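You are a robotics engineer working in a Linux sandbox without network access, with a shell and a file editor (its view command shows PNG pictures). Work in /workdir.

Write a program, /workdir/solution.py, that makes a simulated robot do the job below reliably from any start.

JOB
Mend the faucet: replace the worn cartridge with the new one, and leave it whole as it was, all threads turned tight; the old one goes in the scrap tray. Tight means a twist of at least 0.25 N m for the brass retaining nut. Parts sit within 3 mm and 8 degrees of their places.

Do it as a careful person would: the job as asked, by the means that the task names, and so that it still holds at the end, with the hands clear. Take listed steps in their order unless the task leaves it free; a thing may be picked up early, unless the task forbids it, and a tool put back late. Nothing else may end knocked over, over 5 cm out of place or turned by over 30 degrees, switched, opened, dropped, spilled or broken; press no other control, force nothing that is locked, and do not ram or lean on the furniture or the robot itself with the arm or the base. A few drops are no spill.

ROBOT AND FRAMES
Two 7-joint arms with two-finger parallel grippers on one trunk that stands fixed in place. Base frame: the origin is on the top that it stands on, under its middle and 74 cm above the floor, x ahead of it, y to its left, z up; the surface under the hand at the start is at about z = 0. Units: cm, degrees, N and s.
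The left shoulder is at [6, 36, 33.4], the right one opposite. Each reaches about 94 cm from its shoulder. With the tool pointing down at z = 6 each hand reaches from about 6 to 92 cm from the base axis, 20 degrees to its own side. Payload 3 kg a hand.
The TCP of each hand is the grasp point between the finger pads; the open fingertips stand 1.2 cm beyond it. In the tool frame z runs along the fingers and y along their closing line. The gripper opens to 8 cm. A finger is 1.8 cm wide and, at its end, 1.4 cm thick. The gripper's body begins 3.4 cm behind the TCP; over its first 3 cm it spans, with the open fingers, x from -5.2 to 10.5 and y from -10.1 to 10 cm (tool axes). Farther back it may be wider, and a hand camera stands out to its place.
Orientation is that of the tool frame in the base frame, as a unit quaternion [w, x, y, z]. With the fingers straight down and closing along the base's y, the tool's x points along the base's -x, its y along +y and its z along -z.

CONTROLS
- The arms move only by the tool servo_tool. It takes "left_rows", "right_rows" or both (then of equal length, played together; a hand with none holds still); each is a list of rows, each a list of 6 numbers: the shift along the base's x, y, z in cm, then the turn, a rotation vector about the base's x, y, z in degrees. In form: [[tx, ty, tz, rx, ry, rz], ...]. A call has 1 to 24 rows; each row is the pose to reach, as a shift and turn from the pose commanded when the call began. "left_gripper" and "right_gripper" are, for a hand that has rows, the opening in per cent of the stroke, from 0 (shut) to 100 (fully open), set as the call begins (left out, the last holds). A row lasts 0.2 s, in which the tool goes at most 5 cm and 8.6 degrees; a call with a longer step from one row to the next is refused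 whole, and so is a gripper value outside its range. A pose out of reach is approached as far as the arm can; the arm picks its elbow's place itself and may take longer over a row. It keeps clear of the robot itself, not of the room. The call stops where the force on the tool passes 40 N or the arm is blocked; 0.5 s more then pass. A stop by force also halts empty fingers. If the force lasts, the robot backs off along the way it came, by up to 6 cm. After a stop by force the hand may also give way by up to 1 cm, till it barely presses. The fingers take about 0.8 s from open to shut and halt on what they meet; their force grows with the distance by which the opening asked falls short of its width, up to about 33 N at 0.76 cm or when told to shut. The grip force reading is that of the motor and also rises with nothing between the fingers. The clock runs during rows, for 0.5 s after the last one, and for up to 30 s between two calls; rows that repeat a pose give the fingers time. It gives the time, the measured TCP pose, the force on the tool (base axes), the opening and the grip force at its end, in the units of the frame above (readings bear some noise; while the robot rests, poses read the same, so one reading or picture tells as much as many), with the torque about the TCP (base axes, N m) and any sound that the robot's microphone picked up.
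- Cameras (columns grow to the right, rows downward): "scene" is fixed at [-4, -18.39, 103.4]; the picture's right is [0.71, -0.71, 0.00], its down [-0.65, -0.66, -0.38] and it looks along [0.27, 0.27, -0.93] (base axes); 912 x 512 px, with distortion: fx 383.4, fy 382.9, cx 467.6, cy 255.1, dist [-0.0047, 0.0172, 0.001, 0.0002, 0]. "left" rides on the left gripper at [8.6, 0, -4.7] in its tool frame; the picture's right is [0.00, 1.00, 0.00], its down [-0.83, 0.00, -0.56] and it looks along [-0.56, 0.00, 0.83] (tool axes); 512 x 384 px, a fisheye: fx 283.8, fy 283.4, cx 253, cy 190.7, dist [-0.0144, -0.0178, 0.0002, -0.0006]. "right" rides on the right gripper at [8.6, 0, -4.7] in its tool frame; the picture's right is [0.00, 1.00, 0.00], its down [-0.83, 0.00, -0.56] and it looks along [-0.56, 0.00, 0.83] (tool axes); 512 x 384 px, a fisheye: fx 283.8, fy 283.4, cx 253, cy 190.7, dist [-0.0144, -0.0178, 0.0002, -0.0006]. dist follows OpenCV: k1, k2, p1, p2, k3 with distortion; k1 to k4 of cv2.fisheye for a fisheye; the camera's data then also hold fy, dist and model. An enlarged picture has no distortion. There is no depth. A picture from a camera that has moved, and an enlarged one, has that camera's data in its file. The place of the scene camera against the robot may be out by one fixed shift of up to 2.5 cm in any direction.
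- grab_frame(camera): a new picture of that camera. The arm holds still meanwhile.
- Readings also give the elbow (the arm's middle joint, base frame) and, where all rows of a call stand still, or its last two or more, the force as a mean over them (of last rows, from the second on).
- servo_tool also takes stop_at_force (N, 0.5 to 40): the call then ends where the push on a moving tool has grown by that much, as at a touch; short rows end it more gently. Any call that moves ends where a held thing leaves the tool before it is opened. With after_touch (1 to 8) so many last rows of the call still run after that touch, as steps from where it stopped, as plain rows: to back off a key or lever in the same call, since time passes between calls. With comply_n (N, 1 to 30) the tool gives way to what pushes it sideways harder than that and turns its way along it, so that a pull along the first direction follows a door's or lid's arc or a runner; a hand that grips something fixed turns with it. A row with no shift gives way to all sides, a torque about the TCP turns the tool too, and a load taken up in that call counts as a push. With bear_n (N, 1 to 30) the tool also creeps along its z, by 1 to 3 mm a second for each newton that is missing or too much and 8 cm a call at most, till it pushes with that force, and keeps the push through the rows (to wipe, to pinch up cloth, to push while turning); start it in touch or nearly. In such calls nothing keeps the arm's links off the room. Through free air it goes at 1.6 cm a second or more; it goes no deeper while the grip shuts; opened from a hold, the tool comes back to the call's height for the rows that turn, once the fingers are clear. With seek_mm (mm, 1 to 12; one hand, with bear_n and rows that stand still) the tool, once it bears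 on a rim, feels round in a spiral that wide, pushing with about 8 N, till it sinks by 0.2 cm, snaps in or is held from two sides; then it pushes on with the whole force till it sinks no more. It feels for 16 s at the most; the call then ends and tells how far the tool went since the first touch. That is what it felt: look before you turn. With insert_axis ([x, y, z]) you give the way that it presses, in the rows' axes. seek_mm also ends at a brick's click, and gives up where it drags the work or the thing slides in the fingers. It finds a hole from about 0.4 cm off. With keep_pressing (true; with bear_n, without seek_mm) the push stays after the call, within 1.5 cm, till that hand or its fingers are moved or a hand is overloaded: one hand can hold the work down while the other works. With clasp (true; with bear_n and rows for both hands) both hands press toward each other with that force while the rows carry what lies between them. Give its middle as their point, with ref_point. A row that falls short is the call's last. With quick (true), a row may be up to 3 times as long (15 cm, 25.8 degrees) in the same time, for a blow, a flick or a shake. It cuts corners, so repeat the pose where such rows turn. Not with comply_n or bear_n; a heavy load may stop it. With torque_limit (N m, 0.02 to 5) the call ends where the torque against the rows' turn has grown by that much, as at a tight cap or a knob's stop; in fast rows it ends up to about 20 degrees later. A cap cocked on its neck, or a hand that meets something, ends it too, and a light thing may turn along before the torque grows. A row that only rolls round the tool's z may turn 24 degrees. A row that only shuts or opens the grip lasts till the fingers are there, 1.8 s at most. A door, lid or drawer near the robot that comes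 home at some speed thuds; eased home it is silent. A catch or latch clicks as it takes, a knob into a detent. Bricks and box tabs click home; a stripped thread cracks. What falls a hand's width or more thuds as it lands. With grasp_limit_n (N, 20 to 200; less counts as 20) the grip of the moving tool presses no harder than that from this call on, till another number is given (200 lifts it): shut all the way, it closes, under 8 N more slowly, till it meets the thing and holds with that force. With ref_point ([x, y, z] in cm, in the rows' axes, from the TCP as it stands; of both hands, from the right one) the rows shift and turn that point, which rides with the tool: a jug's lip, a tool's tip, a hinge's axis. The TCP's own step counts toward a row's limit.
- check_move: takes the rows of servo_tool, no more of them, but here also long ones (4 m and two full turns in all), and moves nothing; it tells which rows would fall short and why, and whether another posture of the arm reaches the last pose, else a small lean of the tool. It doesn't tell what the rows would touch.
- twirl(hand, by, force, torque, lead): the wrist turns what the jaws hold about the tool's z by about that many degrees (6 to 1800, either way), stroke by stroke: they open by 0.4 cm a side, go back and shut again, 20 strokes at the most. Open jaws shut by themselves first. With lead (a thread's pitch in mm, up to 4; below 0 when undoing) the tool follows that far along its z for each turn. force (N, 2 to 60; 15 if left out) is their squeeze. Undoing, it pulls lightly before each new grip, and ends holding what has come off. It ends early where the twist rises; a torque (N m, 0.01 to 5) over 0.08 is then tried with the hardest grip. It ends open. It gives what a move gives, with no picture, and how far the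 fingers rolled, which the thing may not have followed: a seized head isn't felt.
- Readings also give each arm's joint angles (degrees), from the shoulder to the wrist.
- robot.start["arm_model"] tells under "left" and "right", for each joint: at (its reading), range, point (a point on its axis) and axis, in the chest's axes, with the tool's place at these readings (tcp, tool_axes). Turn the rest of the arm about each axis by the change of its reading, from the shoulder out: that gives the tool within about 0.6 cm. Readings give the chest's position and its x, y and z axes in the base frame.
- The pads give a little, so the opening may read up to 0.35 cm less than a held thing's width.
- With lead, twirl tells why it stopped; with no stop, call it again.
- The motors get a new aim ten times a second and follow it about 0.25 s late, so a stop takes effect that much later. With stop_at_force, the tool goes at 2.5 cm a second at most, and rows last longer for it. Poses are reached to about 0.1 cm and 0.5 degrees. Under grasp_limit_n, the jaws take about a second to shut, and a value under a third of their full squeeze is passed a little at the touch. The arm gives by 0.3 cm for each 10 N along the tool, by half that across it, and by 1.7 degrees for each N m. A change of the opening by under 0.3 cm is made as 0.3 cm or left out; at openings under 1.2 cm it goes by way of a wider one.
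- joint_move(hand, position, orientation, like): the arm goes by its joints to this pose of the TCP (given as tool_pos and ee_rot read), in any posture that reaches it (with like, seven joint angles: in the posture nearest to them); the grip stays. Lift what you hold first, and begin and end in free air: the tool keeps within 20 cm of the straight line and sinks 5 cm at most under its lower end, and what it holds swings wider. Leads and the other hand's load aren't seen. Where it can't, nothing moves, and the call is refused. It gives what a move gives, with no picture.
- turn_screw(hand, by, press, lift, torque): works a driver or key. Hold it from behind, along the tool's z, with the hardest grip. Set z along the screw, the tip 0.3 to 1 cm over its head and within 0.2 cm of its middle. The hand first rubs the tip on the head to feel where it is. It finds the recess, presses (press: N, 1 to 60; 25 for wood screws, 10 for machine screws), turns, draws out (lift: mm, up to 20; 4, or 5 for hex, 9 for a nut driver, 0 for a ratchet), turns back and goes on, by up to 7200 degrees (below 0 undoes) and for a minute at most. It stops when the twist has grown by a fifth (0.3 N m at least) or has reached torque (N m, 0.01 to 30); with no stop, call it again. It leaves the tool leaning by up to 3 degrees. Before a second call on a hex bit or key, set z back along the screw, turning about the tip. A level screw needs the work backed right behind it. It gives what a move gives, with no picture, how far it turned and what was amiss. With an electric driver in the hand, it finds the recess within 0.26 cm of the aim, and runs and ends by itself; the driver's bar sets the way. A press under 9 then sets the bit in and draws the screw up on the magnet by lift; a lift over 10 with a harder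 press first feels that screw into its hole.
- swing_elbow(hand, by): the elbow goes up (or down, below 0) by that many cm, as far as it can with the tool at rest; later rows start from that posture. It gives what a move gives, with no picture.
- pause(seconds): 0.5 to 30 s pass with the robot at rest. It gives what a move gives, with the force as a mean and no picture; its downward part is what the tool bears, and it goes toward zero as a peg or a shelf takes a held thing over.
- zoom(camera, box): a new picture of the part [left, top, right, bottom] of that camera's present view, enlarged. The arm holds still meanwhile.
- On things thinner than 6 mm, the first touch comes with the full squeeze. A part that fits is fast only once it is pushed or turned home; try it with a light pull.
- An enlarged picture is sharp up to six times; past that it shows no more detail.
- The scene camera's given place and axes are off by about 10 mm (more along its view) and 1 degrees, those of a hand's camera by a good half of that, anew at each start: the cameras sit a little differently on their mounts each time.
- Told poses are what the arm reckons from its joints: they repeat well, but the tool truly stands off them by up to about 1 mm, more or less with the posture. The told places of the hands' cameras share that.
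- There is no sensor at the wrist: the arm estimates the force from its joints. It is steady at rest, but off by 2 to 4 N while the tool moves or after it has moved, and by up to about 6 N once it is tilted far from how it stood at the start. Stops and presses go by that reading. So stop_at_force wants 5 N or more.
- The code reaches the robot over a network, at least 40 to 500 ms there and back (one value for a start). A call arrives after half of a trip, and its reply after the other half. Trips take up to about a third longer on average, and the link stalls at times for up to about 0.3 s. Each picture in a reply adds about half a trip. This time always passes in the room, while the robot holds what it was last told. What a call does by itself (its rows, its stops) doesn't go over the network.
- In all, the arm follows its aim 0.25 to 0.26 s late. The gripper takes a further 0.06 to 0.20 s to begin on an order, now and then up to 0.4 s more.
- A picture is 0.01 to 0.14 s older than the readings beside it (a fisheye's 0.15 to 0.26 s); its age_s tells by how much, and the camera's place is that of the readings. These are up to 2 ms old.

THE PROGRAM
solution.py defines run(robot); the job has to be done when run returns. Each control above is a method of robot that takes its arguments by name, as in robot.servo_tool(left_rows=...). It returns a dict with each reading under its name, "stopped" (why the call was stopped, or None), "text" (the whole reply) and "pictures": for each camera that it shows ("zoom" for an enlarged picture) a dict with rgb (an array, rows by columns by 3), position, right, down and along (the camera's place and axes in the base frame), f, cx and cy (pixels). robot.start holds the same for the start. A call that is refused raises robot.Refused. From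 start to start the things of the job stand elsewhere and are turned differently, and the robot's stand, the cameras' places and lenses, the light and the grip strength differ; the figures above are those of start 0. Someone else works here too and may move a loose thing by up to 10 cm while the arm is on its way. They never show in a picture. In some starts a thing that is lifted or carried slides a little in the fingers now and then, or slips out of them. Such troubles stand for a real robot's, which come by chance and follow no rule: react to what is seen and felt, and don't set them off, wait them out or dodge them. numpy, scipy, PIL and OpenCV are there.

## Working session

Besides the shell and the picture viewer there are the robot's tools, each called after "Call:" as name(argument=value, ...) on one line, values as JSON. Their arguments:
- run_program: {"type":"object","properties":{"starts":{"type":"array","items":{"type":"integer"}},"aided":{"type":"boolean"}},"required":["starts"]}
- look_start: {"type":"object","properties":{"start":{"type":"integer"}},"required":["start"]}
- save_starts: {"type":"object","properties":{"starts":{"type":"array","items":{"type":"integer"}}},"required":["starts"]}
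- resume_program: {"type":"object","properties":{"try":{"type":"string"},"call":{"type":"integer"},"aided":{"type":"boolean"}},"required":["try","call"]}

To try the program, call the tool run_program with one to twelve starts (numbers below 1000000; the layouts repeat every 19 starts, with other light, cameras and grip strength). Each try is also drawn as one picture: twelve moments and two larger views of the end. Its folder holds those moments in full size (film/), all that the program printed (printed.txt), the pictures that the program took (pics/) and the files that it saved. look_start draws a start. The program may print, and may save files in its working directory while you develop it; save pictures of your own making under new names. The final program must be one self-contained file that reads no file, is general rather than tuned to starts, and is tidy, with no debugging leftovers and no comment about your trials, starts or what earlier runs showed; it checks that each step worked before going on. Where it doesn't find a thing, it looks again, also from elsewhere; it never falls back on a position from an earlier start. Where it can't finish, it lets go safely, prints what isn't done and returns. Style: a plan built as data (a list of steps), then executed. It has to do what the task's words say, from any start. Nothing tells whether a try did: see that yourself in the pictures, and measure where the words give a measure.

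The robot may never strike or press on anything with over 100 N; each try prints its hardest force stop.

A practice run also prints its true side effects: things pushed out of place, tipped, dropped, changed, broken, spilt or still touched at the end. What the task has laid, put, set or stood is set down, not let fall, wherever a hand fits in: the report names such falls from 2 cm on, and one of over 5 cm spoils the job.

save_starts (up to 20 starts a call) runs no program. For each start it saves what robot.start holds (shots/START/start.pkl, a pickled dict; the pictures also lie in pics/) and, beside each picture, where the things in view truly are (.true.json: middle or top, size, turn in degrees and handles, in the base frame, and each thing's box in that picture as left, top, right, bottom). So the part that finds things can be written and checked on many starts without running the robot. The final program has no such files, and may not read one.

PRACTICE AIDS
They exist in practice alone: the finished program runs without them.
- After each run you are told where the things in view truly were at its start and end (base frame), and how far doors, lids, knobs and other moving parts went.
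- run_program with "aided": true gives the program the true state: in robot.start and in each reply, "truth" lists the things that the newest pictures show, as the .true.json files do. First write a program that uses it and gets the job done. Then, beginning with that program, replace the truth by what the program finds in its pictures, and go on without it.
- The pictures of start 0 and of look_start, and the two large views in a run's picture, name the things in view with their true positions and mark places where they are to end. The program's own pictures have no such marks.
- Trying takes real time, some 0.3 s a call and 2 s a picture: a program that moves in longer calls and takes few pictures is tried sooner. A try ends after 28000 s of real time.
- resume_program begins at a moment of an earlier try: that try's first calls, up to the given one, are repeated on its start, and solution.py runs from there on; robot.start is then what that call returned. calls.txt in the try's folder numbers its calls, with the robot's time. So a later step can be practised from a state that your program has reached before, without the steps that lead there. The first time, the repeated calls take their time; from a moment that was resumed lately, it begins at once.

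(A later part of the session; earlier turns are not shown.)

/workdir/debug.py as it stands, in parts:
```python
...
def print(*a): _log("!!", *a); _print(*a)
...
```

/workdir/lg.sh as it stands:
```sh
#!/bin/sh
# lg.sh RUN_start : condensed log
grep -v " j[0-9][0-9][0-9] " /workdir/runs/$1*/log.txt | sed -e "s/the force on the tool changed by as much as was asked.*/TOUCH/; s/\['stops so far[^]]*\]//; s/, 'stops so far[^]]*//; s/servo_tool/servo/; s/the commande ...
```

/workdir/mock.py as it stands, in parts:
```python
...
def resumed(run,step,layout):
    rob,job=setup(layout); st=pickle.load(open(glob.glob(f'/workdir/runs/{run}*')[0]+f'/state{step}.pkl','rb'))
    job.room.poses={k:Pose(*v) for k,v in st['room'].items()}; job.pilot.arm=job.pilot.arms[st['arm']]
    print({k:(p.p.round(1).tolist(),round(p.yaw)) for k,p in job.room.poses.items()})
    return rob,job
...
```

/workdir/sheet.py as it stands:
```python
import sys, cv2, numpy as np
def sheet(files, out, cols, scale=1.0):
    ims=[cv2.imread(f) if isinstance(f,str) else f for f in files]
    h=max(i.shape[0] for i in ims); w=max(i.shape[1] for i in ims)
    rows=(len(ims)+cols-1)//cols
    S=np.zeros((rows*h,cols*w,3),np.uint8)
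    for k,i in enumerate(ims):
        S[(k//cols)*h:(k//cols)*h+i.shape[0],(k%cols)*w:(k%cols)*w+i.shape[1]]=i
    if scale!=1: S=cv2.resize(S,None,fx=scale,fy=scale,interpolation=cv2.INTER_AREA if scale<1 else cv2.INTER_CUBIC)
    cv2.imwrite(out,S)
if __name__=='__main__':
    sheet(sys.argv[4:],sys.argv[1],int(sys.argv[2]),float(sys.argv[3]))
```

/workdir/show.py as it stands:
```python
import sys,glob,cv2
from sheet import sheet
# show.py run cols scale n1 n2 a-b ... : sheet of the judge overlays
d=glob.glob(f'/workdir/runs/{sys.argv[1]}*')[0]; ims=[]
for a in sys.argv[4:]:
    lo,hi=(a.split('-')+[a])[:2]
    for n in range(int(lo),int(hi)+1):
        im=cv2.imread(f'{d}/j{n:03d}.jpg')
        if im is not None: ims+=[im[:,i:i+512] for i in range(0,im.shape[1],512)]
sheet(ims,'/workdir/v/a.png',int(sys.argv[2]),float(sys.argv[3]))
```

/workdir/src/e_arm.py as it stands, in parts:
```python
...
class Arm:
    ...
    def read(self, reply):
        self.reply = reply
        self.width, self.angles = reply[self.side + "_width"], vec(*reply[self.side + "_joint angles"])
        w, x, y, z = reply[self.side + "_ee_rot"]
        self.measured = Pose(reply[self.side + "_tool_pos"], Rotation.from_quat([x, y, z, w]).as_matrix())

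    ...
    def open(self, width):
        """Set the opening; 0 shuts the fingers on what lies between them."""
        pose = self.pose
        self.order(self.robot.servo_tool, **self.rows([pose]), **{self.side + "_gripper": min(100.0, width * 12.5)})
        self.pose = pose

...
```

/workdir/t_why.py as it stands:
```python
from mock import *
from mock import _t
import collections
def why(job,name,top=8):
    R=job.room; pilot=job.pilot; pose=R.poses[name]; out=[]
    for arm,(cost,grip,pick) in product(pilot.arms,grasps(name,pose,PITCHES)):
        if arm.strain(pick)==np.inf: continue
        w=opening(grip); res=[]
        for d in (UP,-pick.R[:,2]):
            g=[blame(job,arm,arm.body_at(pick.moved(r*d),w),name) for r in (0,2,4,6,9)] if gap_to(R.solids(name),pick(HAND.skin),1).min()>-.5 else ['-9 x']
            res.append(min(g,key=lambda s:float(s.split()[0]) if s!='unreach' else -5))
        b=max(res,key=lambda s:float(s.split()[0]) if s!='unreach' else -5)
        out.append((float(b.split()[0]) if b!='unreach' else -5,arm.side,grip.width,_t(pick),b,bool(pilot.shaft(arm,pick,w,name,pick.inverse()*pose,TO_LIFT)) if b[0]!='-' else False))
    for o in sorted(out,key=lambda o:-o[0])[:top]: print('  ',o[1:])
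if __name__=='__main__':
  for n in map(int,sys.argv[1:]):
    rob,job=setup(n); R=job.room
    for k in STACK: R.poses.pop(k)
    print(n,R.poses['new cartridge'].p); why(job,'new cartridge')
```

```bash
cd /workdir; for s in 40 41 45 55; do echo == $s; grep -A8 "worn cartridge slipped" runs/037_start$s/log.txt | grep " j[0-9]" | head -2 | cut -c1-150; done; for s in 47 48 50 52 55; do echo "=== $s"; ./lg.sh 037_start$s 150 | grep -E "TEST DROP|!!|plan|stopped \(" | awk '/TEST DROP/{f=1} f' | head -24; done
```

```text
== 40
[252 1261s]   j030 worn cartridge: [22.87 -4.77  8.91] y42.5 l1.8 sup 0.32 err [0.61 2.03 0.31] yaw 11
[256 1271s]   j031 worn cartridge: [24.63 -2.55  1.93] y101.1 l4.4 sup 0.41 err [ 2.34  4.49 -6.67] yaw 69
== 41
[250 1153s]   j030 worn cartridge: [21.99 -0.15  8.57] y-66.6 l4.0 sup 0.42 err [-2.34  0.44 -0.23] yaw -57
[254 1164s]   j031 worn cartridge: [23.15  3.71  2.  ] y-166.3 l3.7 sup 0.41 err [-1.09  4.14 -6.8 ] yaw -156
== 45
[314 1382s]   j042 worn cartridge: [22.99 -0.31  8.93] y-78.7 l2.5 sup 0.32 err [-0.74 -0.37 -0.87] yaw -71
[318 1391s]   j043 worn cartridge: [21.49  3.26  2.01] y-85.0 l1.0 sup 0.67 err [-2.17  3.34 -7.79] yaw -77
== 55
[265 1217s]   j039 worn cartridge: [22.88 -9.55  8.78] y-22.7 l2.8 sup 0.31 err [0.85 2.27 0.28] yaw -69
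[269 1228s]   j040 worn cartridge: [ 17.94 -11.58   2.08] y166.1 l9.1 sup 0.64 err [-3.17  0.46 -6.49] yaw 120
=== 47
[208 1008s]   TEST DROP ring
[211 1014s] !! take off the ring: the ring slipped out of the fingers
[221 1033s]  plan ring (2 calls): left w3.6 pick [22.71 -0.35 13.85] y-135 l8 -> [35.01 -9.96  1.7 ] y180 l0
[226 1041s] !! take off the ring: the ring isn't where it was
[236 1062s]  plan ring (2 calls): left w3.6 pick [22.74 -0.02 12.56] y-60 l7 -> [ 34.98 -27.48   1.62] y-105 l0
[241 1068s] !! take off the ring: the ring isn't where it was
[251 1093s]  plan ring (2 calls): left w3.6 pick [22.47 -0.05 12.28] y-150 l6 -> [ 35.   -27.5    1.44] y165 l0
[256 1098s] !! take off the ring: the ring isn't where it was
[266 1119s]  plan ring (2 calls): left w3.6 pick [22.71 -0.04 12.37] y-30 l6 -> [ 35.   -10.     1.46] y-165 l0
[271 1124s] !! take off the ring: the ring isn't where it was
[273 1128s] !! Not done: take off the ring; put the worn cartridge in the tray; put in the new cartridge; put on the ring; put on the nut; tighten the
=== 48
[159 673s]   TEST DROP dome
[162 679s] !! take off the dome: the dome slipped out of the fingers
[164 682s]    joint_move left p=[22.18, -0.06, 17.77] F=[-2.0, 1.8, 0.6] Tz=0.08 w=0.0 stopped (left hand): the held thing left the tool; the commande
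[164 682s] !! take off the dome: the left arm was stopped on its way
[175 705s]  plan dome (2 calls): left w6.0 pick [22.62 -0.08 12.27] y-135 l1 -> [ 35.  -37.5   1.8] y-135 l0
[200 780s]  plan nut (2 calls): left w5.15 pick [22.53  0.05 12.2 ] y164 l0 -> [40.  30.   2.2] y-151 l0
[229 1124s]  plan ring (2 calls): left w3.6 pick [22.53  0.05 12.52] y149 l0 -> [ 12.5  -15.     1.42] y149 l0
[261 1227s]  plan worn cartridge (2 calls): right w1.0 pick [22.53  0.05 14.6 ] y179 l0 -> [22.6  20.08  6.43] y179 l0
[273 1248s]   TEST DROP worn cartridge
[276 1254s] !! put the worn cartridge in the tray: the worn cartridge slipped out of the fingers
[290 1297s]  plan worn cartridge (2 calls): right w1.0 pick [23.11 -0.14 14.99] y80 l8 -> [22.52 19.99  6.62] y80 l0
[320 1382s]  plan new cartridge (4 calls): left w2.3 pick [ 24.76 -21.17   4.19] y8 l15 -> [22.53  0.05 12.69] y134 l15
[331 1406s]   TEST DROP new cartridge
[334 1411s] !! put in the new cartridge: the new cartridge slipped out of the fingers
[352 1454s]  plan new cartridge (2 calls): left w2.3 pick [ 23.71 -21.47   4.  ] y23 l0 -> [22.53  0.05 12.5 ] y149 l0
[387 1557s]  plan ring (2 calls): left w3.6 pick [ 12.55 -15.04   1.42] y150 l0 -> [22.53  0.05 12.52] y149 l0
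[421 1658s]  plan nut (2 calls): left w5.15 pick [39.98 30.02  2.21] y-120 l0 -> [22.53  0.05 12.2 ] y-166 l0
[453 1759s]  plan nut (2 calls): left w5.15 pick [22.62 -0.09 12.63] y-46 l1 -> [22.62 -0.09 12.63] y-46 l0
[476 2002s]  plan dome (2 calls): left w6.0 pick [ 34.97 -37.49   1.79] y164 l0 -> [22.53  0.05 12.2 ] y164 l0
[507 2112s]  plan lever (0 calls): None
[507 2113s]  plan lever (0 calls): None
[509 2140s]  plan lever (2 calls): left w3.8 pick [ 28.87 -31.09   1.59] y159 l15 -> [40.18 30.45  8.07] y69 l87
[549 2390s]  plan lever (2 calls): left w3.8 pick [38.96 32.26  1.54] y-99 l2 -> [22.53  0.04 15.61] y179 l0
[582 2503s] !! The faucet is mended.
=== 50
[126 514s]   TEST DROP lever
[129 523s] !! take off the lever: the lever slipped out of the fingers
[240 1515s]  plan dome (2 calls): left w6.0 pick [ 22.49 -10.    12.2 ] y-105 l0 -> [ 47.5 -27.5   1.8] y-105 l0
[265 1592s]  plan nut (2 calls): left w5.15 pick [ 22.49 -10.    12.2 ] y165 l0 -> [ 37.5 -20.    2.2] y165 l0
[296 1957s]  plan ring (2 calls): left w3.6 pick [ 22.49 -10.    12.52] y165 l0 -> [ 40.   -35.     1.42] y165 l0
[327 2063s]  plan worn cartridge (2 calls): right w1.0 pick [ 22.49 -10.    14.79] y90 l15 -> [22.57 10.02  6.64] y90 l15
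[339 2096s] !! put the worn cartridge in the tray: the worn cartridge slipped out of the fingers
[355 2149s]  plan worn cartridge (2 calls): right w1.0 pick [22.46 -9.97 14.78] y179 l30 -> [22.53 10.07  6.73] y179 l30
[387 2257s]  plan new cartridge (4 calls): left w1.0 pick [ 12.48 -12.29   6.29] y134 l15 -> [ 22.49 -10.    14.79] y-90 l15
[422 2426s]  plan ring (2 calls): left w3.6 pick [ 40.03 -35.01   1.43] y-150 l0 -> [ 22.49 -10.    12.52] y-150 l0
[456 2560s]  plan nut (2 calls): left w5.15 pick [ 37.52 -19.96   2.21] y-165 l0 -> [ 22.49 -10.    12.2 ] y-165 l0
[488 2675s]  plan nut (2 calls): left w5.15 pick [ 22.43 -10.09  12.62] y-45 l1 -> [ 22.43 -10.09  12.62] y-45 l0
[510 2910s]  plan dome (2 calls): left w6.0 pick [ 47.49 -27.6    1.8 ] y-150 l0 -> [ 22.49 -10.    12.2 ] y-150 l0
[540 3020s]  plan lever (0 calls): None
[540 3020s]  plan lever (0 calls): None
[543 3048s]  plan lever (3 calls): None
[543 3048s] !! put on the lever: no hand can move the lever
[560 3204s]  plan lever (0 calls): None
[560 3204s]  plan lever (0 calls): None
[560 3226s]  plan lever (0 calls): None
[560 3226s] !! put on the lever: no hand can move the lever
[577 3375s]  plan lever (0 calls): None
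[577 3375s]  plan lever (0 calls): None
[577 3387s]  plan lever (0 calls): None
=== 52
[128 498s]   TEST DROP lever
[131 504s] !! take off the lever: the lever slipped out of the fingers
[154 682s]  plan dome (2 calls): right w6.0 pick [17.53  4.99 12.2 ] y29 l0 -> [ 40.  -12.5   1.8] y29 l0
[180 751s]  plan nut (2 calls): right w5.15 pick [17.53  4.99 12.2 ] y44 l0 -> [ 40.  -22.5   2.2] y44 l0
[210 1056s]  plan ring (2 calls): right w3.6 pick [17.53  4.99 12.52] y44 l0 -> [ 50.   -12.5    1.42] y44 l0
[242 1151s]  plan worn cartridge (2 calls): right w1.0 pick [17.53  4.99 14.79] y89 l15 -> [17.61 23.5   6.64] y89 l15
[273 1232s]  plan new cartridge (2 calls): right w1.0 pick [27.99  4.24  6.1 ] y46 l0 -> [17.53  4.99 14.6 ] y179 l0
[285 1255s]   TEST DROP new cartridge
[288 1261s] !! put in the new cartridge: the new cartridge slipped out of the fingers
[302 1298s]  plan new cartridge (2 calls): right w1.0 pick [28.81  4.61  6.1 ] y-134 l0 -> [17.53  4.99 14.6 ] y-1 l0
[334 1398s]  plan ring (2 calls): right w3.6 pick [ 50.07 -12.46   1.43] y14 l0 -> [17.53  4.99 12.52] y14 l0
[366 1482s]  plan nut (2 calls): right w5.15 pick [ 40.04 -22.47   2.21] y-45 l0 -> [17.53  4.99 12.2 ] y14 l0
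[400 1586s]  plan nut (2 calls): right w5.15 pick [17.48  4.99 12.64] y-173 l1 -> [17.48  4.99 12.64] y-173 l0
[421 1803s]  plan dome (2 calls): right w6.0 pick [ 40.   -12.52   1.8 ] y119 l0 -> [17.53  4.99 12.2 ] y119 l0
[432 1826s]   TEST DROP dome
[435 1831s] !! snap on the dome: the dome slipped out of the fingers
[447 1861s]  plan dome (0 calls): None
[447 1862s]  plan dome (0 calls): None
[449 1877s]  plan dome (2 calls): right w6.0 pick [39.57 -7.9   2.  ] y134 l30 -> [ 40.32 -17.82   2.99] y-46 l60
[482 1964s]  plan dome (0 calls): None
[482 1965s]  plan dome (0 calls): None
[484 1979s]  plan dome (2 calls): right w6.0 pick [ 37.22 -14.38   2.  ] y134 l30 -> [ 37.5  -24.55   2.99] y89 l60
[518 2077s]  plan dome (0 calls): None
[518 2078s]  plan dome (0 calls): None
=== 55
[106 405s]   TEST DROP lever
[109 412s] !! take off the lever: the lever slipped out of the fingers
[128 573s]  plan dome (2 calls): left w6.0 pick [ 22.49 -10.01  12.2 ] y-121 l0 -> [37.5 27.5  1.8] y-121 l0
[140 608s]   TEST DROP dome
[143 615s] !! take off the dome: the dome slipped out of the fingers
[145 618s]    joint_move left p=[22.35, -10.03, 17.72] F=[-2.9, 2.5, -1.3] Tz=0.1 w=0.0 stopped (left hand): the held thing left the tool; the command
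[145 618s] !! take off the dome: the left arm was stopped on its way
[155 640s]  plan dome (2 calls): left w6.0 pick [ 22.5  -10.01  12.25] y-30 l1 -> [37.5 27.5  1.8] y-30 l0
[180 726s]  plan nut (2 calls): left w5.15 pick [ 22.49 -10.01  12.2 ] y164 l0 -> [47.5 30.   2.2] y-151 l0
[210 1069s]  plan ring (2 calls): left w3.6 pick [ 22.49 -10.01  12.52] y164 l0 -> [37.5  10.    1.42] y164 l0
[242 1170s]  plan worn cartridge (2 calls): right w1.0 pick [ 22.49 -10.01  14.79] y89 l15 -> [22.58 10.09  6.63] y89 l15
[254 1194s]   TEST DROP worn cartridge
[257 1200s] !! put the worn cartridge in the tray: the worn cartridge slipped out of the fingers
[505 2032s] !! put the worn cartridge in the tray: the worn cartridge is nowhere to be seen
[756 2925s] !! put the worn cartridge in the tray: the worn cartridge is nowhere to be seen
[1011 3766s] !! put the worn cartridge in the tray: the worn cartridge is nowhere to be seen
[1255 4576s] !! put the worn cartridge in the tray: the worn cartridge is nowhere to be seen
[1257 4581s] !! Not done: put the worn cartridge in the tray; put in the new cartridge; put on the ring; put on the nut; tighten the nut; snap on the 
```

```bash
cd /workdir; grep -E "lever" runs/037_start48/log.txt | cut -c1-150 | tail -40; echo; grep -E "ring" runs/037_start47/log.txt | cut -c1-150 | head -40
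```

```text
[113 479s] STEP 5 take off the lever
[115 488s]  plan lever (2 calls): left w3.8 pick [22.43  0.05 15.3 ] y179 l4 -> [ 30.  -37.5   1.4] y179 l0
[122 500s]   j012 lever: [22.69 -0.12 13.9 ] y-1.0 l5.1 sup 0.84 err [ 0.15 -0.06 -0.09] yaw -1
[130 533s] !! take off the lever: the lever slipped out of the fingers
[134 550s]   j013 lever: [ 29.   -31.58   0.01] y-21.2 l16.7 sup 0.77 err [ 0.24 -0.31 -0.57] yaw 180
[134 555s]   j014 lever: [ 28.91 -31.02   2.21] y-21.9 l171.6 sup 0.94 err [ 0.19 -0.17 -0.14] yaw 179
[134 558s]   j015 lever: [ 22.35 -29.99   2.05] y159.7 l101.8 sup 0.44 err [ 0.07 -0.31  0.76] yaw 1
[134 562s]   j016 lever: [ 28.81 -31.41   1.98] y-16.0 l100.4 sup 0.40 err [0.33 0.32 0.3 ] yaw -175
[145 609s]   j017 lever: [ 28.97 -31.15   0.24] y-25.2 l5.2 sup 0.54 err [ 0.24  0.06 -0.05] yaw 176
[145 613s]   j018 lever: [ 28.85 -31.11   2.12] y-21.4 l179.0 sup 0.81 err [ 0.14 -0.12 -0.13] yaw 180
[145 618s]   j019 lever: [ 30.94 -29.72   1.9 ] y-22.3 l84.6 sup 0.37 err [1.83 0.28 1.19] yaw 179
[145 621s]   j020 lever: [ 29.25 -31.51   1.68] y-11.7 l90.0 sup 0.39 err [0.59 0.03 0.57] yaw -171
[145 621s]   j021 lever: [ 28.87 -31.09   2.2 ] y-21.3 l180.0 sup 0.78 err [ 0.14 -0.11 -0.01] yaw 180
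[507 2112s] STEP 15 put on the lever
[507 2112s]  plan lever (0 calls): None
[507 2113s]  plan lever (0 calls): None
[509 2140s]  plan lever (2 calls): left w3.8 pick [ 28.87 -31.09   1.59] y159 l15 -> [40.18 30.45  8.07] y69 l87
[516 2157s]   j095 lever: [ 28.87 -31.12   2.2 ] y-21.1 l179.7 sup 0.75 err [ 0.14 -0.14  0.  ] yaw 180
[531 2250s]   j096 lever: [40.51 30.9  11.85] y70.2 l77.7 sup 0.85 err [ 0.08 -0.16 -0.09] yaw 2
[531 2250s]   j097 lever: [40.51 30.9  11.86] y67.6 l78.1 sup 0.78 err [ 0.06 -0.12 -0.09] yaw -0
[539 2287s]   j098 lever: [38.81 32.39 -0.18] y80.5 l5.8 sup 0.81 err [-0.02  0.06 -0.18] yaw -1
[539 2299s]   j099 lever: [39.18 32.49  2.24] y75.6 l171.1 sup 0.69 err [-0.01  0.45 -0.44] yaw -5
[539 2311s]   j100 lever: [42.74 16.44  1.85] y103.2 l87.4 sup 0.52 err [  6.16 -15.57   0.8 ] yaw 22
[539 2319s]   j101 lever: [43.53 17.71  1.87] y-176.7 l88.0 sup 0.45 err [  8.44 -12.3    0.8 ] yaw 102
[547 2367s]   j102 lever: [39.01 32.27 -0.17] y80.8 l2.1 sup 0.82 err [ 0.05 -0.04 -0.2 ] yaw -0
[547 2371s]   j103 lever: [39.07 32.29  1.91] y82.3 l177.4 sup 0.51 err [ 0.27  0.   -0.41] yaw 1
[547 2373s]   j104 lever: [37.23 32.32  1.85] y80.2 l97.2 sup 0.33 err [-0.64 -0.17  0.68] yaw -1
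[547 2377s]   j105 lever: [40.63 32.76  1.82] y79.7 l97.6 sup 0.35 err [0.57 0.65 0.67] yaw -1
[547 2377s]   j106 lever: [38.99 32.27 -0.01] y80.9 l0.0 sup 0.55 err [ 0.07 -0.04 -0.01] yaw -0
[549 2390s]  plan lever (2 calls): left w3.8 pick [38.96 32.26  1.54] y-99 l2 -> [22.53  0.04 15.61] y179 l0
[554 2399s]   j107 lever: [38.95 32.15 -0.16] y81.1 l0.7 sup 0.90 err [ 0.04 -0.16 -0.17] yaw 0
[565 2440s]   j108 lever: [22.66 -0.02 18.02] y-1.5 l1.0 sup 0.83 err [ 0.1  -0.14 -0.11] yaw 0
[565 2440s]   j109 lever: [22.64 -0.03 18.01] y-1.4 l0.2 sup 0.71 err [ 0.1  -0.15 -0.07] yaw 1
[568 2450s]   j111 lever: [22.57 -0.11 17.6 ] y-0.8 l0.4 sup 0.86 err [ 0.13 -0.17 -0.1 ] yaw 0
[568 2450s]   j112 lever: [22.58 -0.12 17.6 ] y-0.7 l1.0 sup 0.77 err [ 0.13 -0.18 -0.1 ] yaw 0
[571 2461s]   j114 lever: [22.6  -0.14 16.23] y-0.8 l0.7 sup 0.87 err [ 0.05 -0.2  -0.06] yaw 0
[571 2462s]   j115 lever: [22.6  -0.14 16.23] y-0.7 l1.0 sup 0.78 err [ 0.05 -0.2  -0.07] yaw 0
[575 2477s]   j117 lever: [22.56 -0.15 15.02] y-0.7 l1.0 sup 0.85 err [ 0.11 -0.12 -0.08] yaw 0
[575 2477s]   j118 lever: [22.55 -0.16 15.01] y-0.6 l0.9 sup 0.76 err [ 0.1  -0.12 -0.08] yaw 0
[580 2498s]   j119 lever: [22.52 -0.1  13.81] y-0.8 l1.0 sup 0.62 err [ 0.06 -0.05  0.11] yaw 0

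[195 977s] STEP 8 take off the ring
[197 982s]  plan ring (2 calls): left w3.6 pick [22.42 -0.07 12.52] y149 l0 -> [ 35.   -10.     1.42] y-166 l0
[203 992s]   j024 ring: [22.64 -0.06 11.1 ] y-0.6 l0.0 sup 0.94 err [ 0.16 -0.06  0.  ] yaw -1
[208 1008s]   TEST DROP ring
[211 1014s] !! take off the ring: the ring slipped out of the fingers
[219 1028s]   j025 ring: [22.6  -0.18 12.16] y0.2 l8.4 sup 0.68 err [ 0.15  0.06 -0.35] yaw -18
[221 1033s]  plan ring (2 calls): left w3.6 pick [22.71 -0.35 13.85] y-135 l8 -> [35.01 -9.96  1.7 ] y180 l0
[226 1041s]   j026 ring: [22.56 -0.13 12.16] y1.8 l10.6 sup 0.41 err [ 0.12  0.1  -0.35] yaw -16
[226 1041s] !! take off the ring: the ring isn't where it was
[234 1053s]   j027 ring: [22.58 -0.02 10.95] y-0.0 l6.5 sup 0.73 err [ 0.15  0.28 -1.56] yaw -18
[236 1062s]  plan ring (2 calls): left w3.6 pick [22.74 -0.02 12.56] y-60 l7 -> [ 34.98 -27.48   1.62] y-105 l0
[241 1068s]   j028 ring: None sup 0.00 
[241 1068s] !! take off the ring: the ring isn't where it was
[249 1081s]   j029 ring: [22.62 -0.02 10.86] y-0.1 l6.1 sup 0.71 err [ 0.07  0.27 -1.65] yaw -18
[251 1093s]  plan ring (2 calls): left w3.6 pick [22.47 -0.05 12.28] y-150 l6 -> [ 35.   -27.5    1.44] y165 l0
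[256 1098s]   j030 ring: [22.65 -0.01 10.86] y3.9 l7.1 sup 0.55 err [ 0.11  0.27 -1.65] yaw -14
[256 1098s] !! take off the ring: the ring isn't where it was
[264 1110s]   j031 ring: [22.57 -0.03 10.92] y0.0 l6.0 sup 0.75 err [ 0.13  0.27 -1.59] yaw -18
[266 1119s]  plan ring (2 calls): left w3.6 pick [22.71 -0.04 12.37] y-30 l6 -> [ 35.   -10.     1.46] y-165 l0
[271 1124s]   j032 ring: [22.49 -0.01 10.92] y-3.4 l7.6 sup 0.55 err [ 0.06  0.27 -1.59] yaw -21
[271 1124s] !! take off the ring: the ring isn't where it was
[273 1128s] !! Not done: take off the ring; put the worn cartridge in the tray; put in the new cartridge; put on the ring; put on the nut; tighten the
```

```bash
cd /workdir; python3 - <<'E'
import cv2
from sheet import sheet
ims=[]
for r,n in (('037_start40',30),('037_start41',30),('037_start45',42),('037_start55',39)):
    im=cv2.imread(f'runs/{r}/j{n:03d}.jpg'); ims+=[im[:,i:i+512] for i in range(0,im.shape[1],512)]
sheet(ims,'v/a.png',4,0.7)
E
```

```text
(no output)
```

View /workdir/v/a.png

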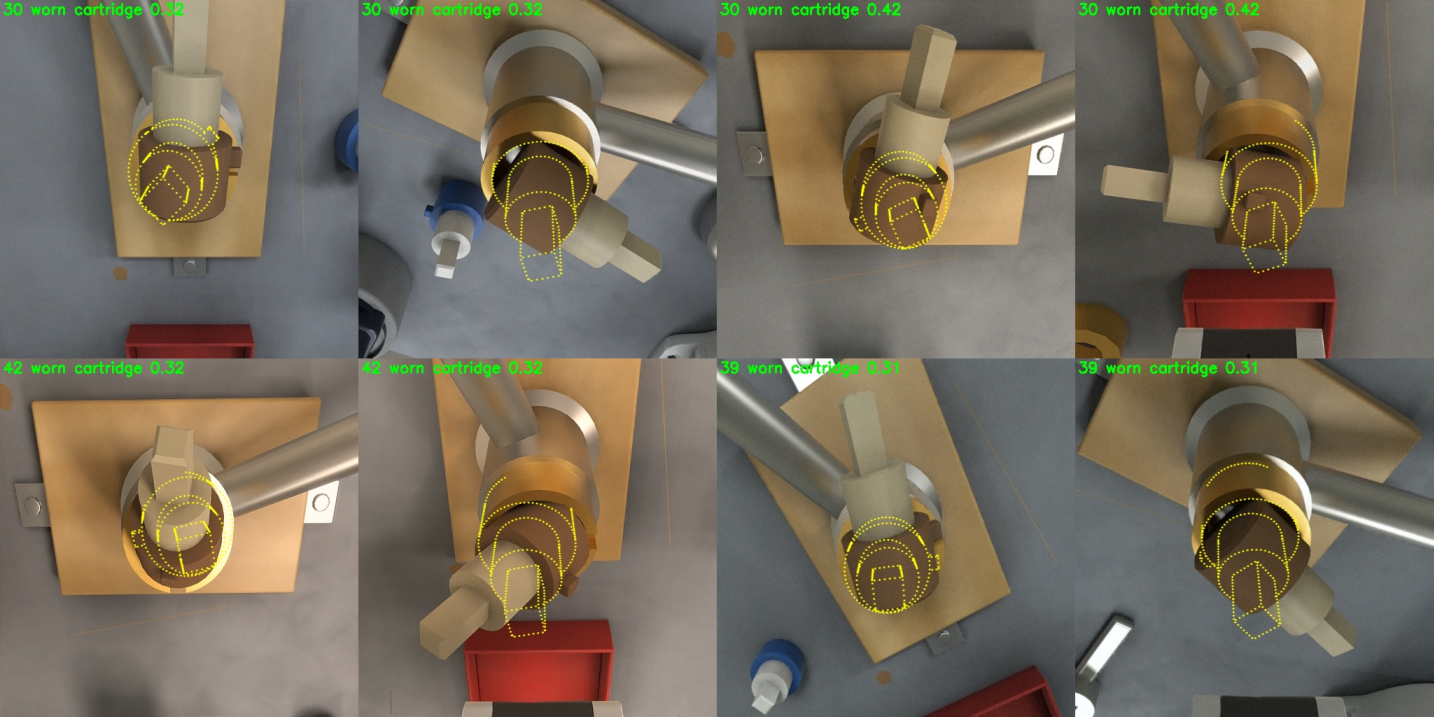

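```bash
cd /workdir; python3 show.py 037_start47 4 0.7 25-29; tail -8 runs/037_start44/trace.txt | cut -c1-220; grep -n "check:" runs/037_start44/log.txt | tail -5
```

```text
181 t370 servo right [22.5   9.84 14.2 ] y-65 l0 w5.13 J[-1.3, 25.8, 68.7, 137.9, -39.8, 38.8, -197.3] E[22.6, -28.71, 60.52] F[-0.7, -2.8, -1.6] T[0.26, -0.02, -0.08]
182 t371 servo right [22.5   9.85 14.2 ] y-65 l0 w5.13 J[-1.3, 25.8, 68.7, 137.9, -39.8, 38.8, -197.3] E[22.6, -28.71, 60.52] F[-0.6, -2.8, -1.8] T[0.3, -0.03, -0.11]
183 t373 servo right [22.48  9.86 15.03] y-65 l0 w5.13 J[-3.3, 25.0, 71.0, 138.0, -38.4, 39.6, -198.2] E[22.19, -29.08, 60.9] F[-1.9, -1.4, -2.1] T[0.19, -0.07, -0.08]
184 t375 servo right [22.36  9.97 17.3 ] y-65 l0 w5.13 J[-10.3, 27.4, 79.3, 137.3, -40.0, 44.2, -196.9] E[23.12, -30.91, 60.8] F[-1.0, -2.6, -1.8] T[0.3, -0.03, 0.03]
185 t377 servo right [22.39  9.97 17.25] y-124 l0 w5.13 J[-3.6, 16.4, 72.5, 138.7, -25.4, 38.6, -147.5] E[17.8, -28.91, 62.99] F[-1.4, -1.3, -1.8] T[0.05, -0.04, 0.15]
186 t378 servo right [22.9   9.62 17.31] y-124 l9 w5.13 J[-7.9, 11.0, 75.1, 144.4, -27.0, 26.8, -145.9] E[15.1, -29.2, 63.99] F[-2.6, -1.1, -1.6] T[0.18, -0.17, -0.05]
187 t379 servo right [22.9   9.63 17.3 ] y-124 l9 w6.32 J[-7.9, 11.0, 75.1, 144.3, -27.0, 26.8, -145.9] E[15.21, -29.21, 64.01] F[-2.5, -1.2, -1.1] T[0.2, -0.18, -0.13]
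188 t380 servo right [22.9   9.63 17.3 ] y-124 l9 w0.0 J[-7.9, 11.0, 75.1, 144.3, -27.0, 26.8, -145.9] E[15.21, -29.21, 64.01] F[-2.6, -1.3, -1.0] T[0.2, -0.2, -0.09]
```

View /workdir/v/a.png

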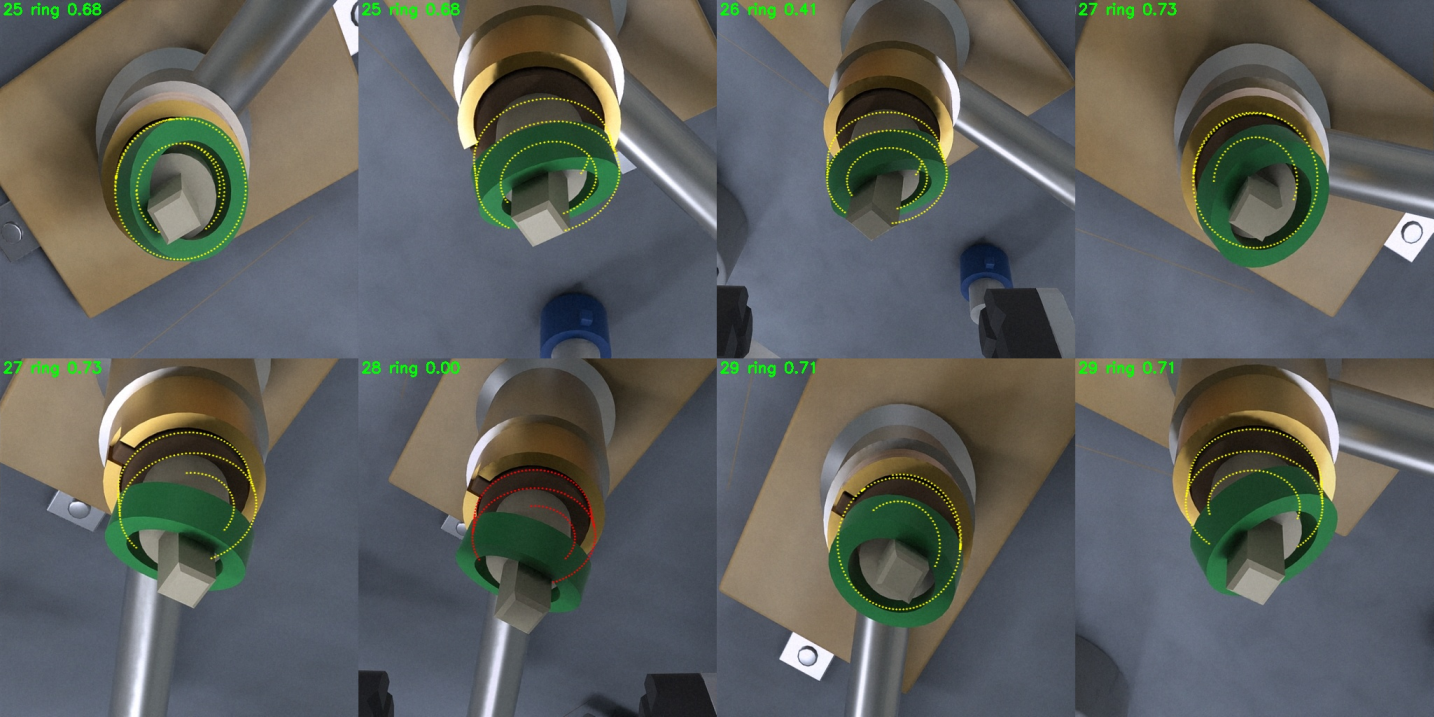

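```bash
cd /workdir; cat > t_l.py <<'E'
from t_why import *
for run,step,lay in (('037_start50',15,12),('037_start45',6,7),('037_start52',6,14),('037_start55',6,17)):
    rob,job=resumed(run,step,lay); R=job.room; p=R.poses['lever']; print(run,p.p,p.yaw,p.lean)
    why(job,'lever',5)
E
python3 t_l.py 2>&1 | cut -c1-260; cat t_map.py
```

```text
{'faucet': ([22.5, -10.0, 0.0], 0), 'tray': ([24.2, 11.0, -0.0], 0), 'leaflet': ([55.6, 9.5, -0.0], -6), 'barrel': ([22.5, -10.0, 0.0], 0), 'lever': ([9.3, -13.2, 2.2], -135), 'worn cartridge': ([22.8, 10.1, 0.3], 0), 'new cartridge': ([22.4, -10.1, 8.3], -2),
037_start50 [  9.252 -13.21    2.2  ] -134.99278038852685 179.9977035539332
   ('left', 3.8, '(9,-13)y15/15', '0.3 foot [8.0, -3.0, 7.0]', True)
   ('right', 3.8, '(9,-13)y15/56', '0.0 baseR [2.0, -28.0, 21.0]', False)
   ('left', 3.8, '(9,-13)y15/30', '0.0 nut [20.0, -9.0, 12.0]', False)
   ('right', 3.8, '(9,-13)y15/30', '-0.2 nut [20.0, -10.0, 12.0]', False)
   ('left', 3.8, '(9,-13)y-135/15', '-0.3 foot [5.0, -3.0, 8.0]', False)
{'faucet': ([22.5, -0.1, 0.0], -1), 'tray': ([22.7, 19.8, -0.1], 180), 'leaflet': ([49.2, -0.7, -0.0], 9), 'barrel': ([22.5, -0.1, 0.0], -1), 'worn cartridge': ([22.5, -0.1, 8.5], -1), 'ring': ([22.5, -0.1, 11.1], -1), 'nut': ([22.5, -0.1, 10.0], -1), 'dome': 
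037_start45 [22.306 -2.794  1.981] 94.9931643820028 2.7905128883051455
   ('right', 3.8, '(22,-3)y-85/15', '-9 x', False)
   ('right', 3.8, '(22,-3)y-85/15', '-9 x', False)
   ('right', 3.8, '(22,-3)y-86/30', '-9 x', False)
   ('right', 3.8, '(22,-3)y-84/30', '-9 x', False)
   ('right', 3.8, '(22,-3)y-86/40', '-9 x', False)
{'faucet': ([17.5, 5.0, 0.0], -1), 'tray': ([17.8, 25.0, -0.1], 180), 'leaflet': ([48.2, 24.8, -0.0], -8), 'barrel': ([17.5, 5.0, 0.0], -1), 'worn cartridge': ([17.5, 5.0, 8.5], -1), 'ring': ([17.5, 5.0, 11.1], -1), 'nut': ([17.5, 5.0, 10.0], -1), 'dome': ([17
037_start52 [20.32  10.231  3.358] 90.40901122571154 88.80042339290253
{'faucet': ([22.5, -10.0, 0.0], -1), 'tray': ([22.6, 10.0, -0.2], 180), 'leaflet': ([54.2, -6.5, 0.0], -16), 'barrel': ([22.5, -10.0, 0.0], -1), 'worn cartridge': ([22.5, -10.0, 8.5], -1), 'ring': ([22.5, -10.0, 11.1], -1), 'nut': ([22.5, -10.0, 10.0], -1), 'd
037_start55 [ 22.738 -18.342   0.072] 101.53166623830741 20.407236843164082
   ('right', 3.8, '(23,-18)y-78/20', '-9 x', False)
   ('right', 3.8, '(23,-18)y-81/25', '-9 x', False)
   ('right', 3.8, '(23,-18)y-84/36', '-9 x', False)
   ('right', 3.8, '(23,-18)y-86/44', '-9 x', False)
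   ('right', 3.8, '(23,-18)y-48/20', '-9 x', False)
from mock import *
n=int(sys.argv[1]); rob,job=setup(n); R=job.room; pilot=job.pilot
for k in ('lever','dome','nut','ring','new cartridge'): R.poses.pop(k)
def can(name,pose):
    R.poses[name]=pose; C=[]
    for arm,(cost,grip,pick) in product(pilot.arms,grasps(name,pose,PITCHES)):
        if gap_to(R.solids(name),np.r_[pick(HAND.skin[::3]),pick(fingers(round(opening(grip),1)).skin[::3])],1).min()<NARROW: continue
        cost+=arm.strain(pick)
        if cost<np.inf: C.append((cost,arm,grip,pick))
    for cost,arm,grip,pick in sorted(C,key=lambda c:c[0]):
        if pilot.shaft(arm,pick,opening(grip),name,pick.inverse()*pose,TO_LIFT): R.poses.pop(name); return '.' if pick.lean>175 else str(int((180-pick.lean)/10))
    R.poses.pop(name); return '#'
ys=np.arange(36,-37,-3); xs=np.arange(45,2,-3); maps=[]
cases={'dome':('dome',UPRIGHT),'ring':('ring',UPRIGHT),'nut':('nut',UPRIGHT),'cart':('new cartridge',turn(rz=20)),'lyx':('new cartridge',turn(rz=10)@turn(ry=90)@turn(rz=70)),'lyy':('new cartridge',turn(rz=100)@turn(ry=90)@turn(rz=70)),'lev':('lever',turn(rz=150))}
for c in sys.argv[2:]:
    name,way=cases[c]; M=[c.ljust(len(ys))]
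    for x in xs:
        row=''
        for y in ys:
            pose=R.grounded(name,resting(KINDS[name].shape,way).moved(vec(x,y,0)))
            pts=pose(KINDS[name].shape.skin); 
            row+=' ' if gap_to(R.solids(),pts[pts[:,2]>pts[:,2].min()+.3]).min()<0.1 else can(name,pose)
        M.append(row)
    maps.append(M)
for i,rows in enumerate(zip(*maps)): print(f'{xs[i-1] if i else 0:2d} |'+'|'.join(rows)+'|')
```

```bash
cd /workdir; for s in 45 52 55 50; do echo == $s; sed -n '/lever slipped/,/STEP 6/p' runs/037_start$s/log.txt | grep " j[0-9]" | awk '{print}' | cut -c1-130 | sort -k12 -r | awk '{for(i=1;i<=NF;i++) if($i=="sup" && $(i+1)>0.45) print}' | head -12; done; python3 - <<'E'
import cv2,re
from sheet import sheet
ims=[]
for s in (45,52,55):
    t=open(f'runs/037_start{s}/log.txt').read(); t=t[t.index('lever slipped'):t.index('STEP 6')]
    n=int(re.findall(r' j(\d+) ',t)[-1]); print(s,n)
    im=cv2.imread(f'runs/037_start{s}/j{n:03d}.jpg'); ims+=[im[:,i:i+512] for i in range(0,im.shape[1],512)]
sheet(ims,'v/a.png',3,0.8)
E
```

```text
== 45
[139 566s]   j013 lever: [22.75 -0.67 13.57] y108.5 l9.8 sup 0.48 err [19.07 11.36 13.39] yaw -158
[148 695s]   j018 lever: [22.31 -2.79  1.98] y95.0 l2.8 sup 0.62 err [17.74  9.08  1.99] yaw -172
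[143 592s]   j014 lever: [24.25 -4.85  2.  ] y110.0 l0.2 sup 0.77 err [20.47  7.2   2.01] yaw -157
[143 610s]   j015 lever: [24.38 -5.14  4.2 ] y109.7 l176.4 sup 0.70 err [20.51  6.87  2.  ] yaw -157
[148 699s]   j022 lever: [22.42 -2.74  2.  ] y94.8 l0.0 sup 0.53 err [17.79  9.13  2.  ] yaw -172
== 52
[152 657s]   j020 lever: [20.32 10.23  3.36] y90.4 l88.8 sup 0.56 err [29.65 18.29  2.27] yaw 69
[143 543s]   j014 lever: [20.32 12.28  1.96] y96.8 l4.9 sup 0.49 err [28.82 20.4   2.12] yaw 76
[143 564s]   j016 lever: [18.77 14.08  1.9 ] y91.7 l89.4 sup 0.47 err [28.17 22.17  0.88] yaw 71
== 55
[121 452s]   j014 lever: [ 25.23 -16.49   2.01] y109.7 l3.9 sup 0.88 err [25.09 -9.93  2.01] yaw 113
[126 542s]   j018 lever: [ 22.74 -18.34   0.07] y101.5 l20.4 sup 0.69 err [ 22.47 -11.85  -0.  ] yaw 105
[126 549s]   j020 lever: [ 22.19 -14.94   4.23] y100.2 l107.3 sup 0.64 err [22.5  -8.34  2.75] yaw 103
[126 546s]   j019 lever: [ 23.22 -15.07   4.15] y102.3 l170.1 sup 0.56 err [22.43 -8.69  1.98] yaw 105
== 50
[141 587s]   j015 lever: [  9.13 -13.38   1.9 ] y-134.6 l173.9 sup 0.87 err [-0.27 -0.39 -0.49] yaw -180
[238 1494s]   j067 lever: [  9.21 -13.23   2.1 ] y-134.6 l175.7 sup 0.79 err [-0.17 -0.2  -0.2 ] yaw -180
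[238 1504s]   j070 lever: [  9.25 -13.21   2.2 ] y-135.0 l180.0 sup 0.69 err [-0.15 -0.11 -0.01] yaw -180
[169 836s]   j030 lever: [17.43 -5.05  2.01] y116.6 l0.8 sup 0.49 err [7.17 2.83 2.01] yaw 72
[195 1152s]   j049 lever: [19.64 -5.32  3.84] y89.9 l88.5 sup 0.62 err [6.83 2.23 2.78] yaw 45
[177 923s]   j035 lever: [17.01 -5.48  1.81] y44.7 l178.6 sup 0.53 err [ 3.02  3.03 -0.44] yaw -0
[204 1210s]   j051 lever: [16.84 -5.75  1.96] y44.2 l177.1 sup 0.48 err [ 2.85  2.83 -0.4 ] yaw -1
[141 618s]   j017 lever: [ 29.25 -23.22   1.93] y112.8 l92.4 sup 0.92 err [ 17.79 -15.84   0.79] yaw 68
[226 1435s]   j063 lever: [  9.17 -13.22   1.96] y-137.5 l170.4 sup 0.88 err [-0.28 -0.12 -0.34] yaw 177
[226 1428s]   j062 lever: [  8.56 -13.13  -0.03] y-135.8 l19.1 sup 0.77 err [-0.51 -0.16 -0.79] yaw 179
[209 1289s]   j055 lever: [ 14.46 -13.3    2.19] y-133.3 l170.0 sup 0.69 err [4.9  0.03 0.21] yaw -178
[181 965s]   j039 lever: [ 22.9  -14.63   4.14] y107.7 l175.6 sup 0.66 err [12.27 -6.91  1.94] yaw 63
45 22
52 22
55 22
```

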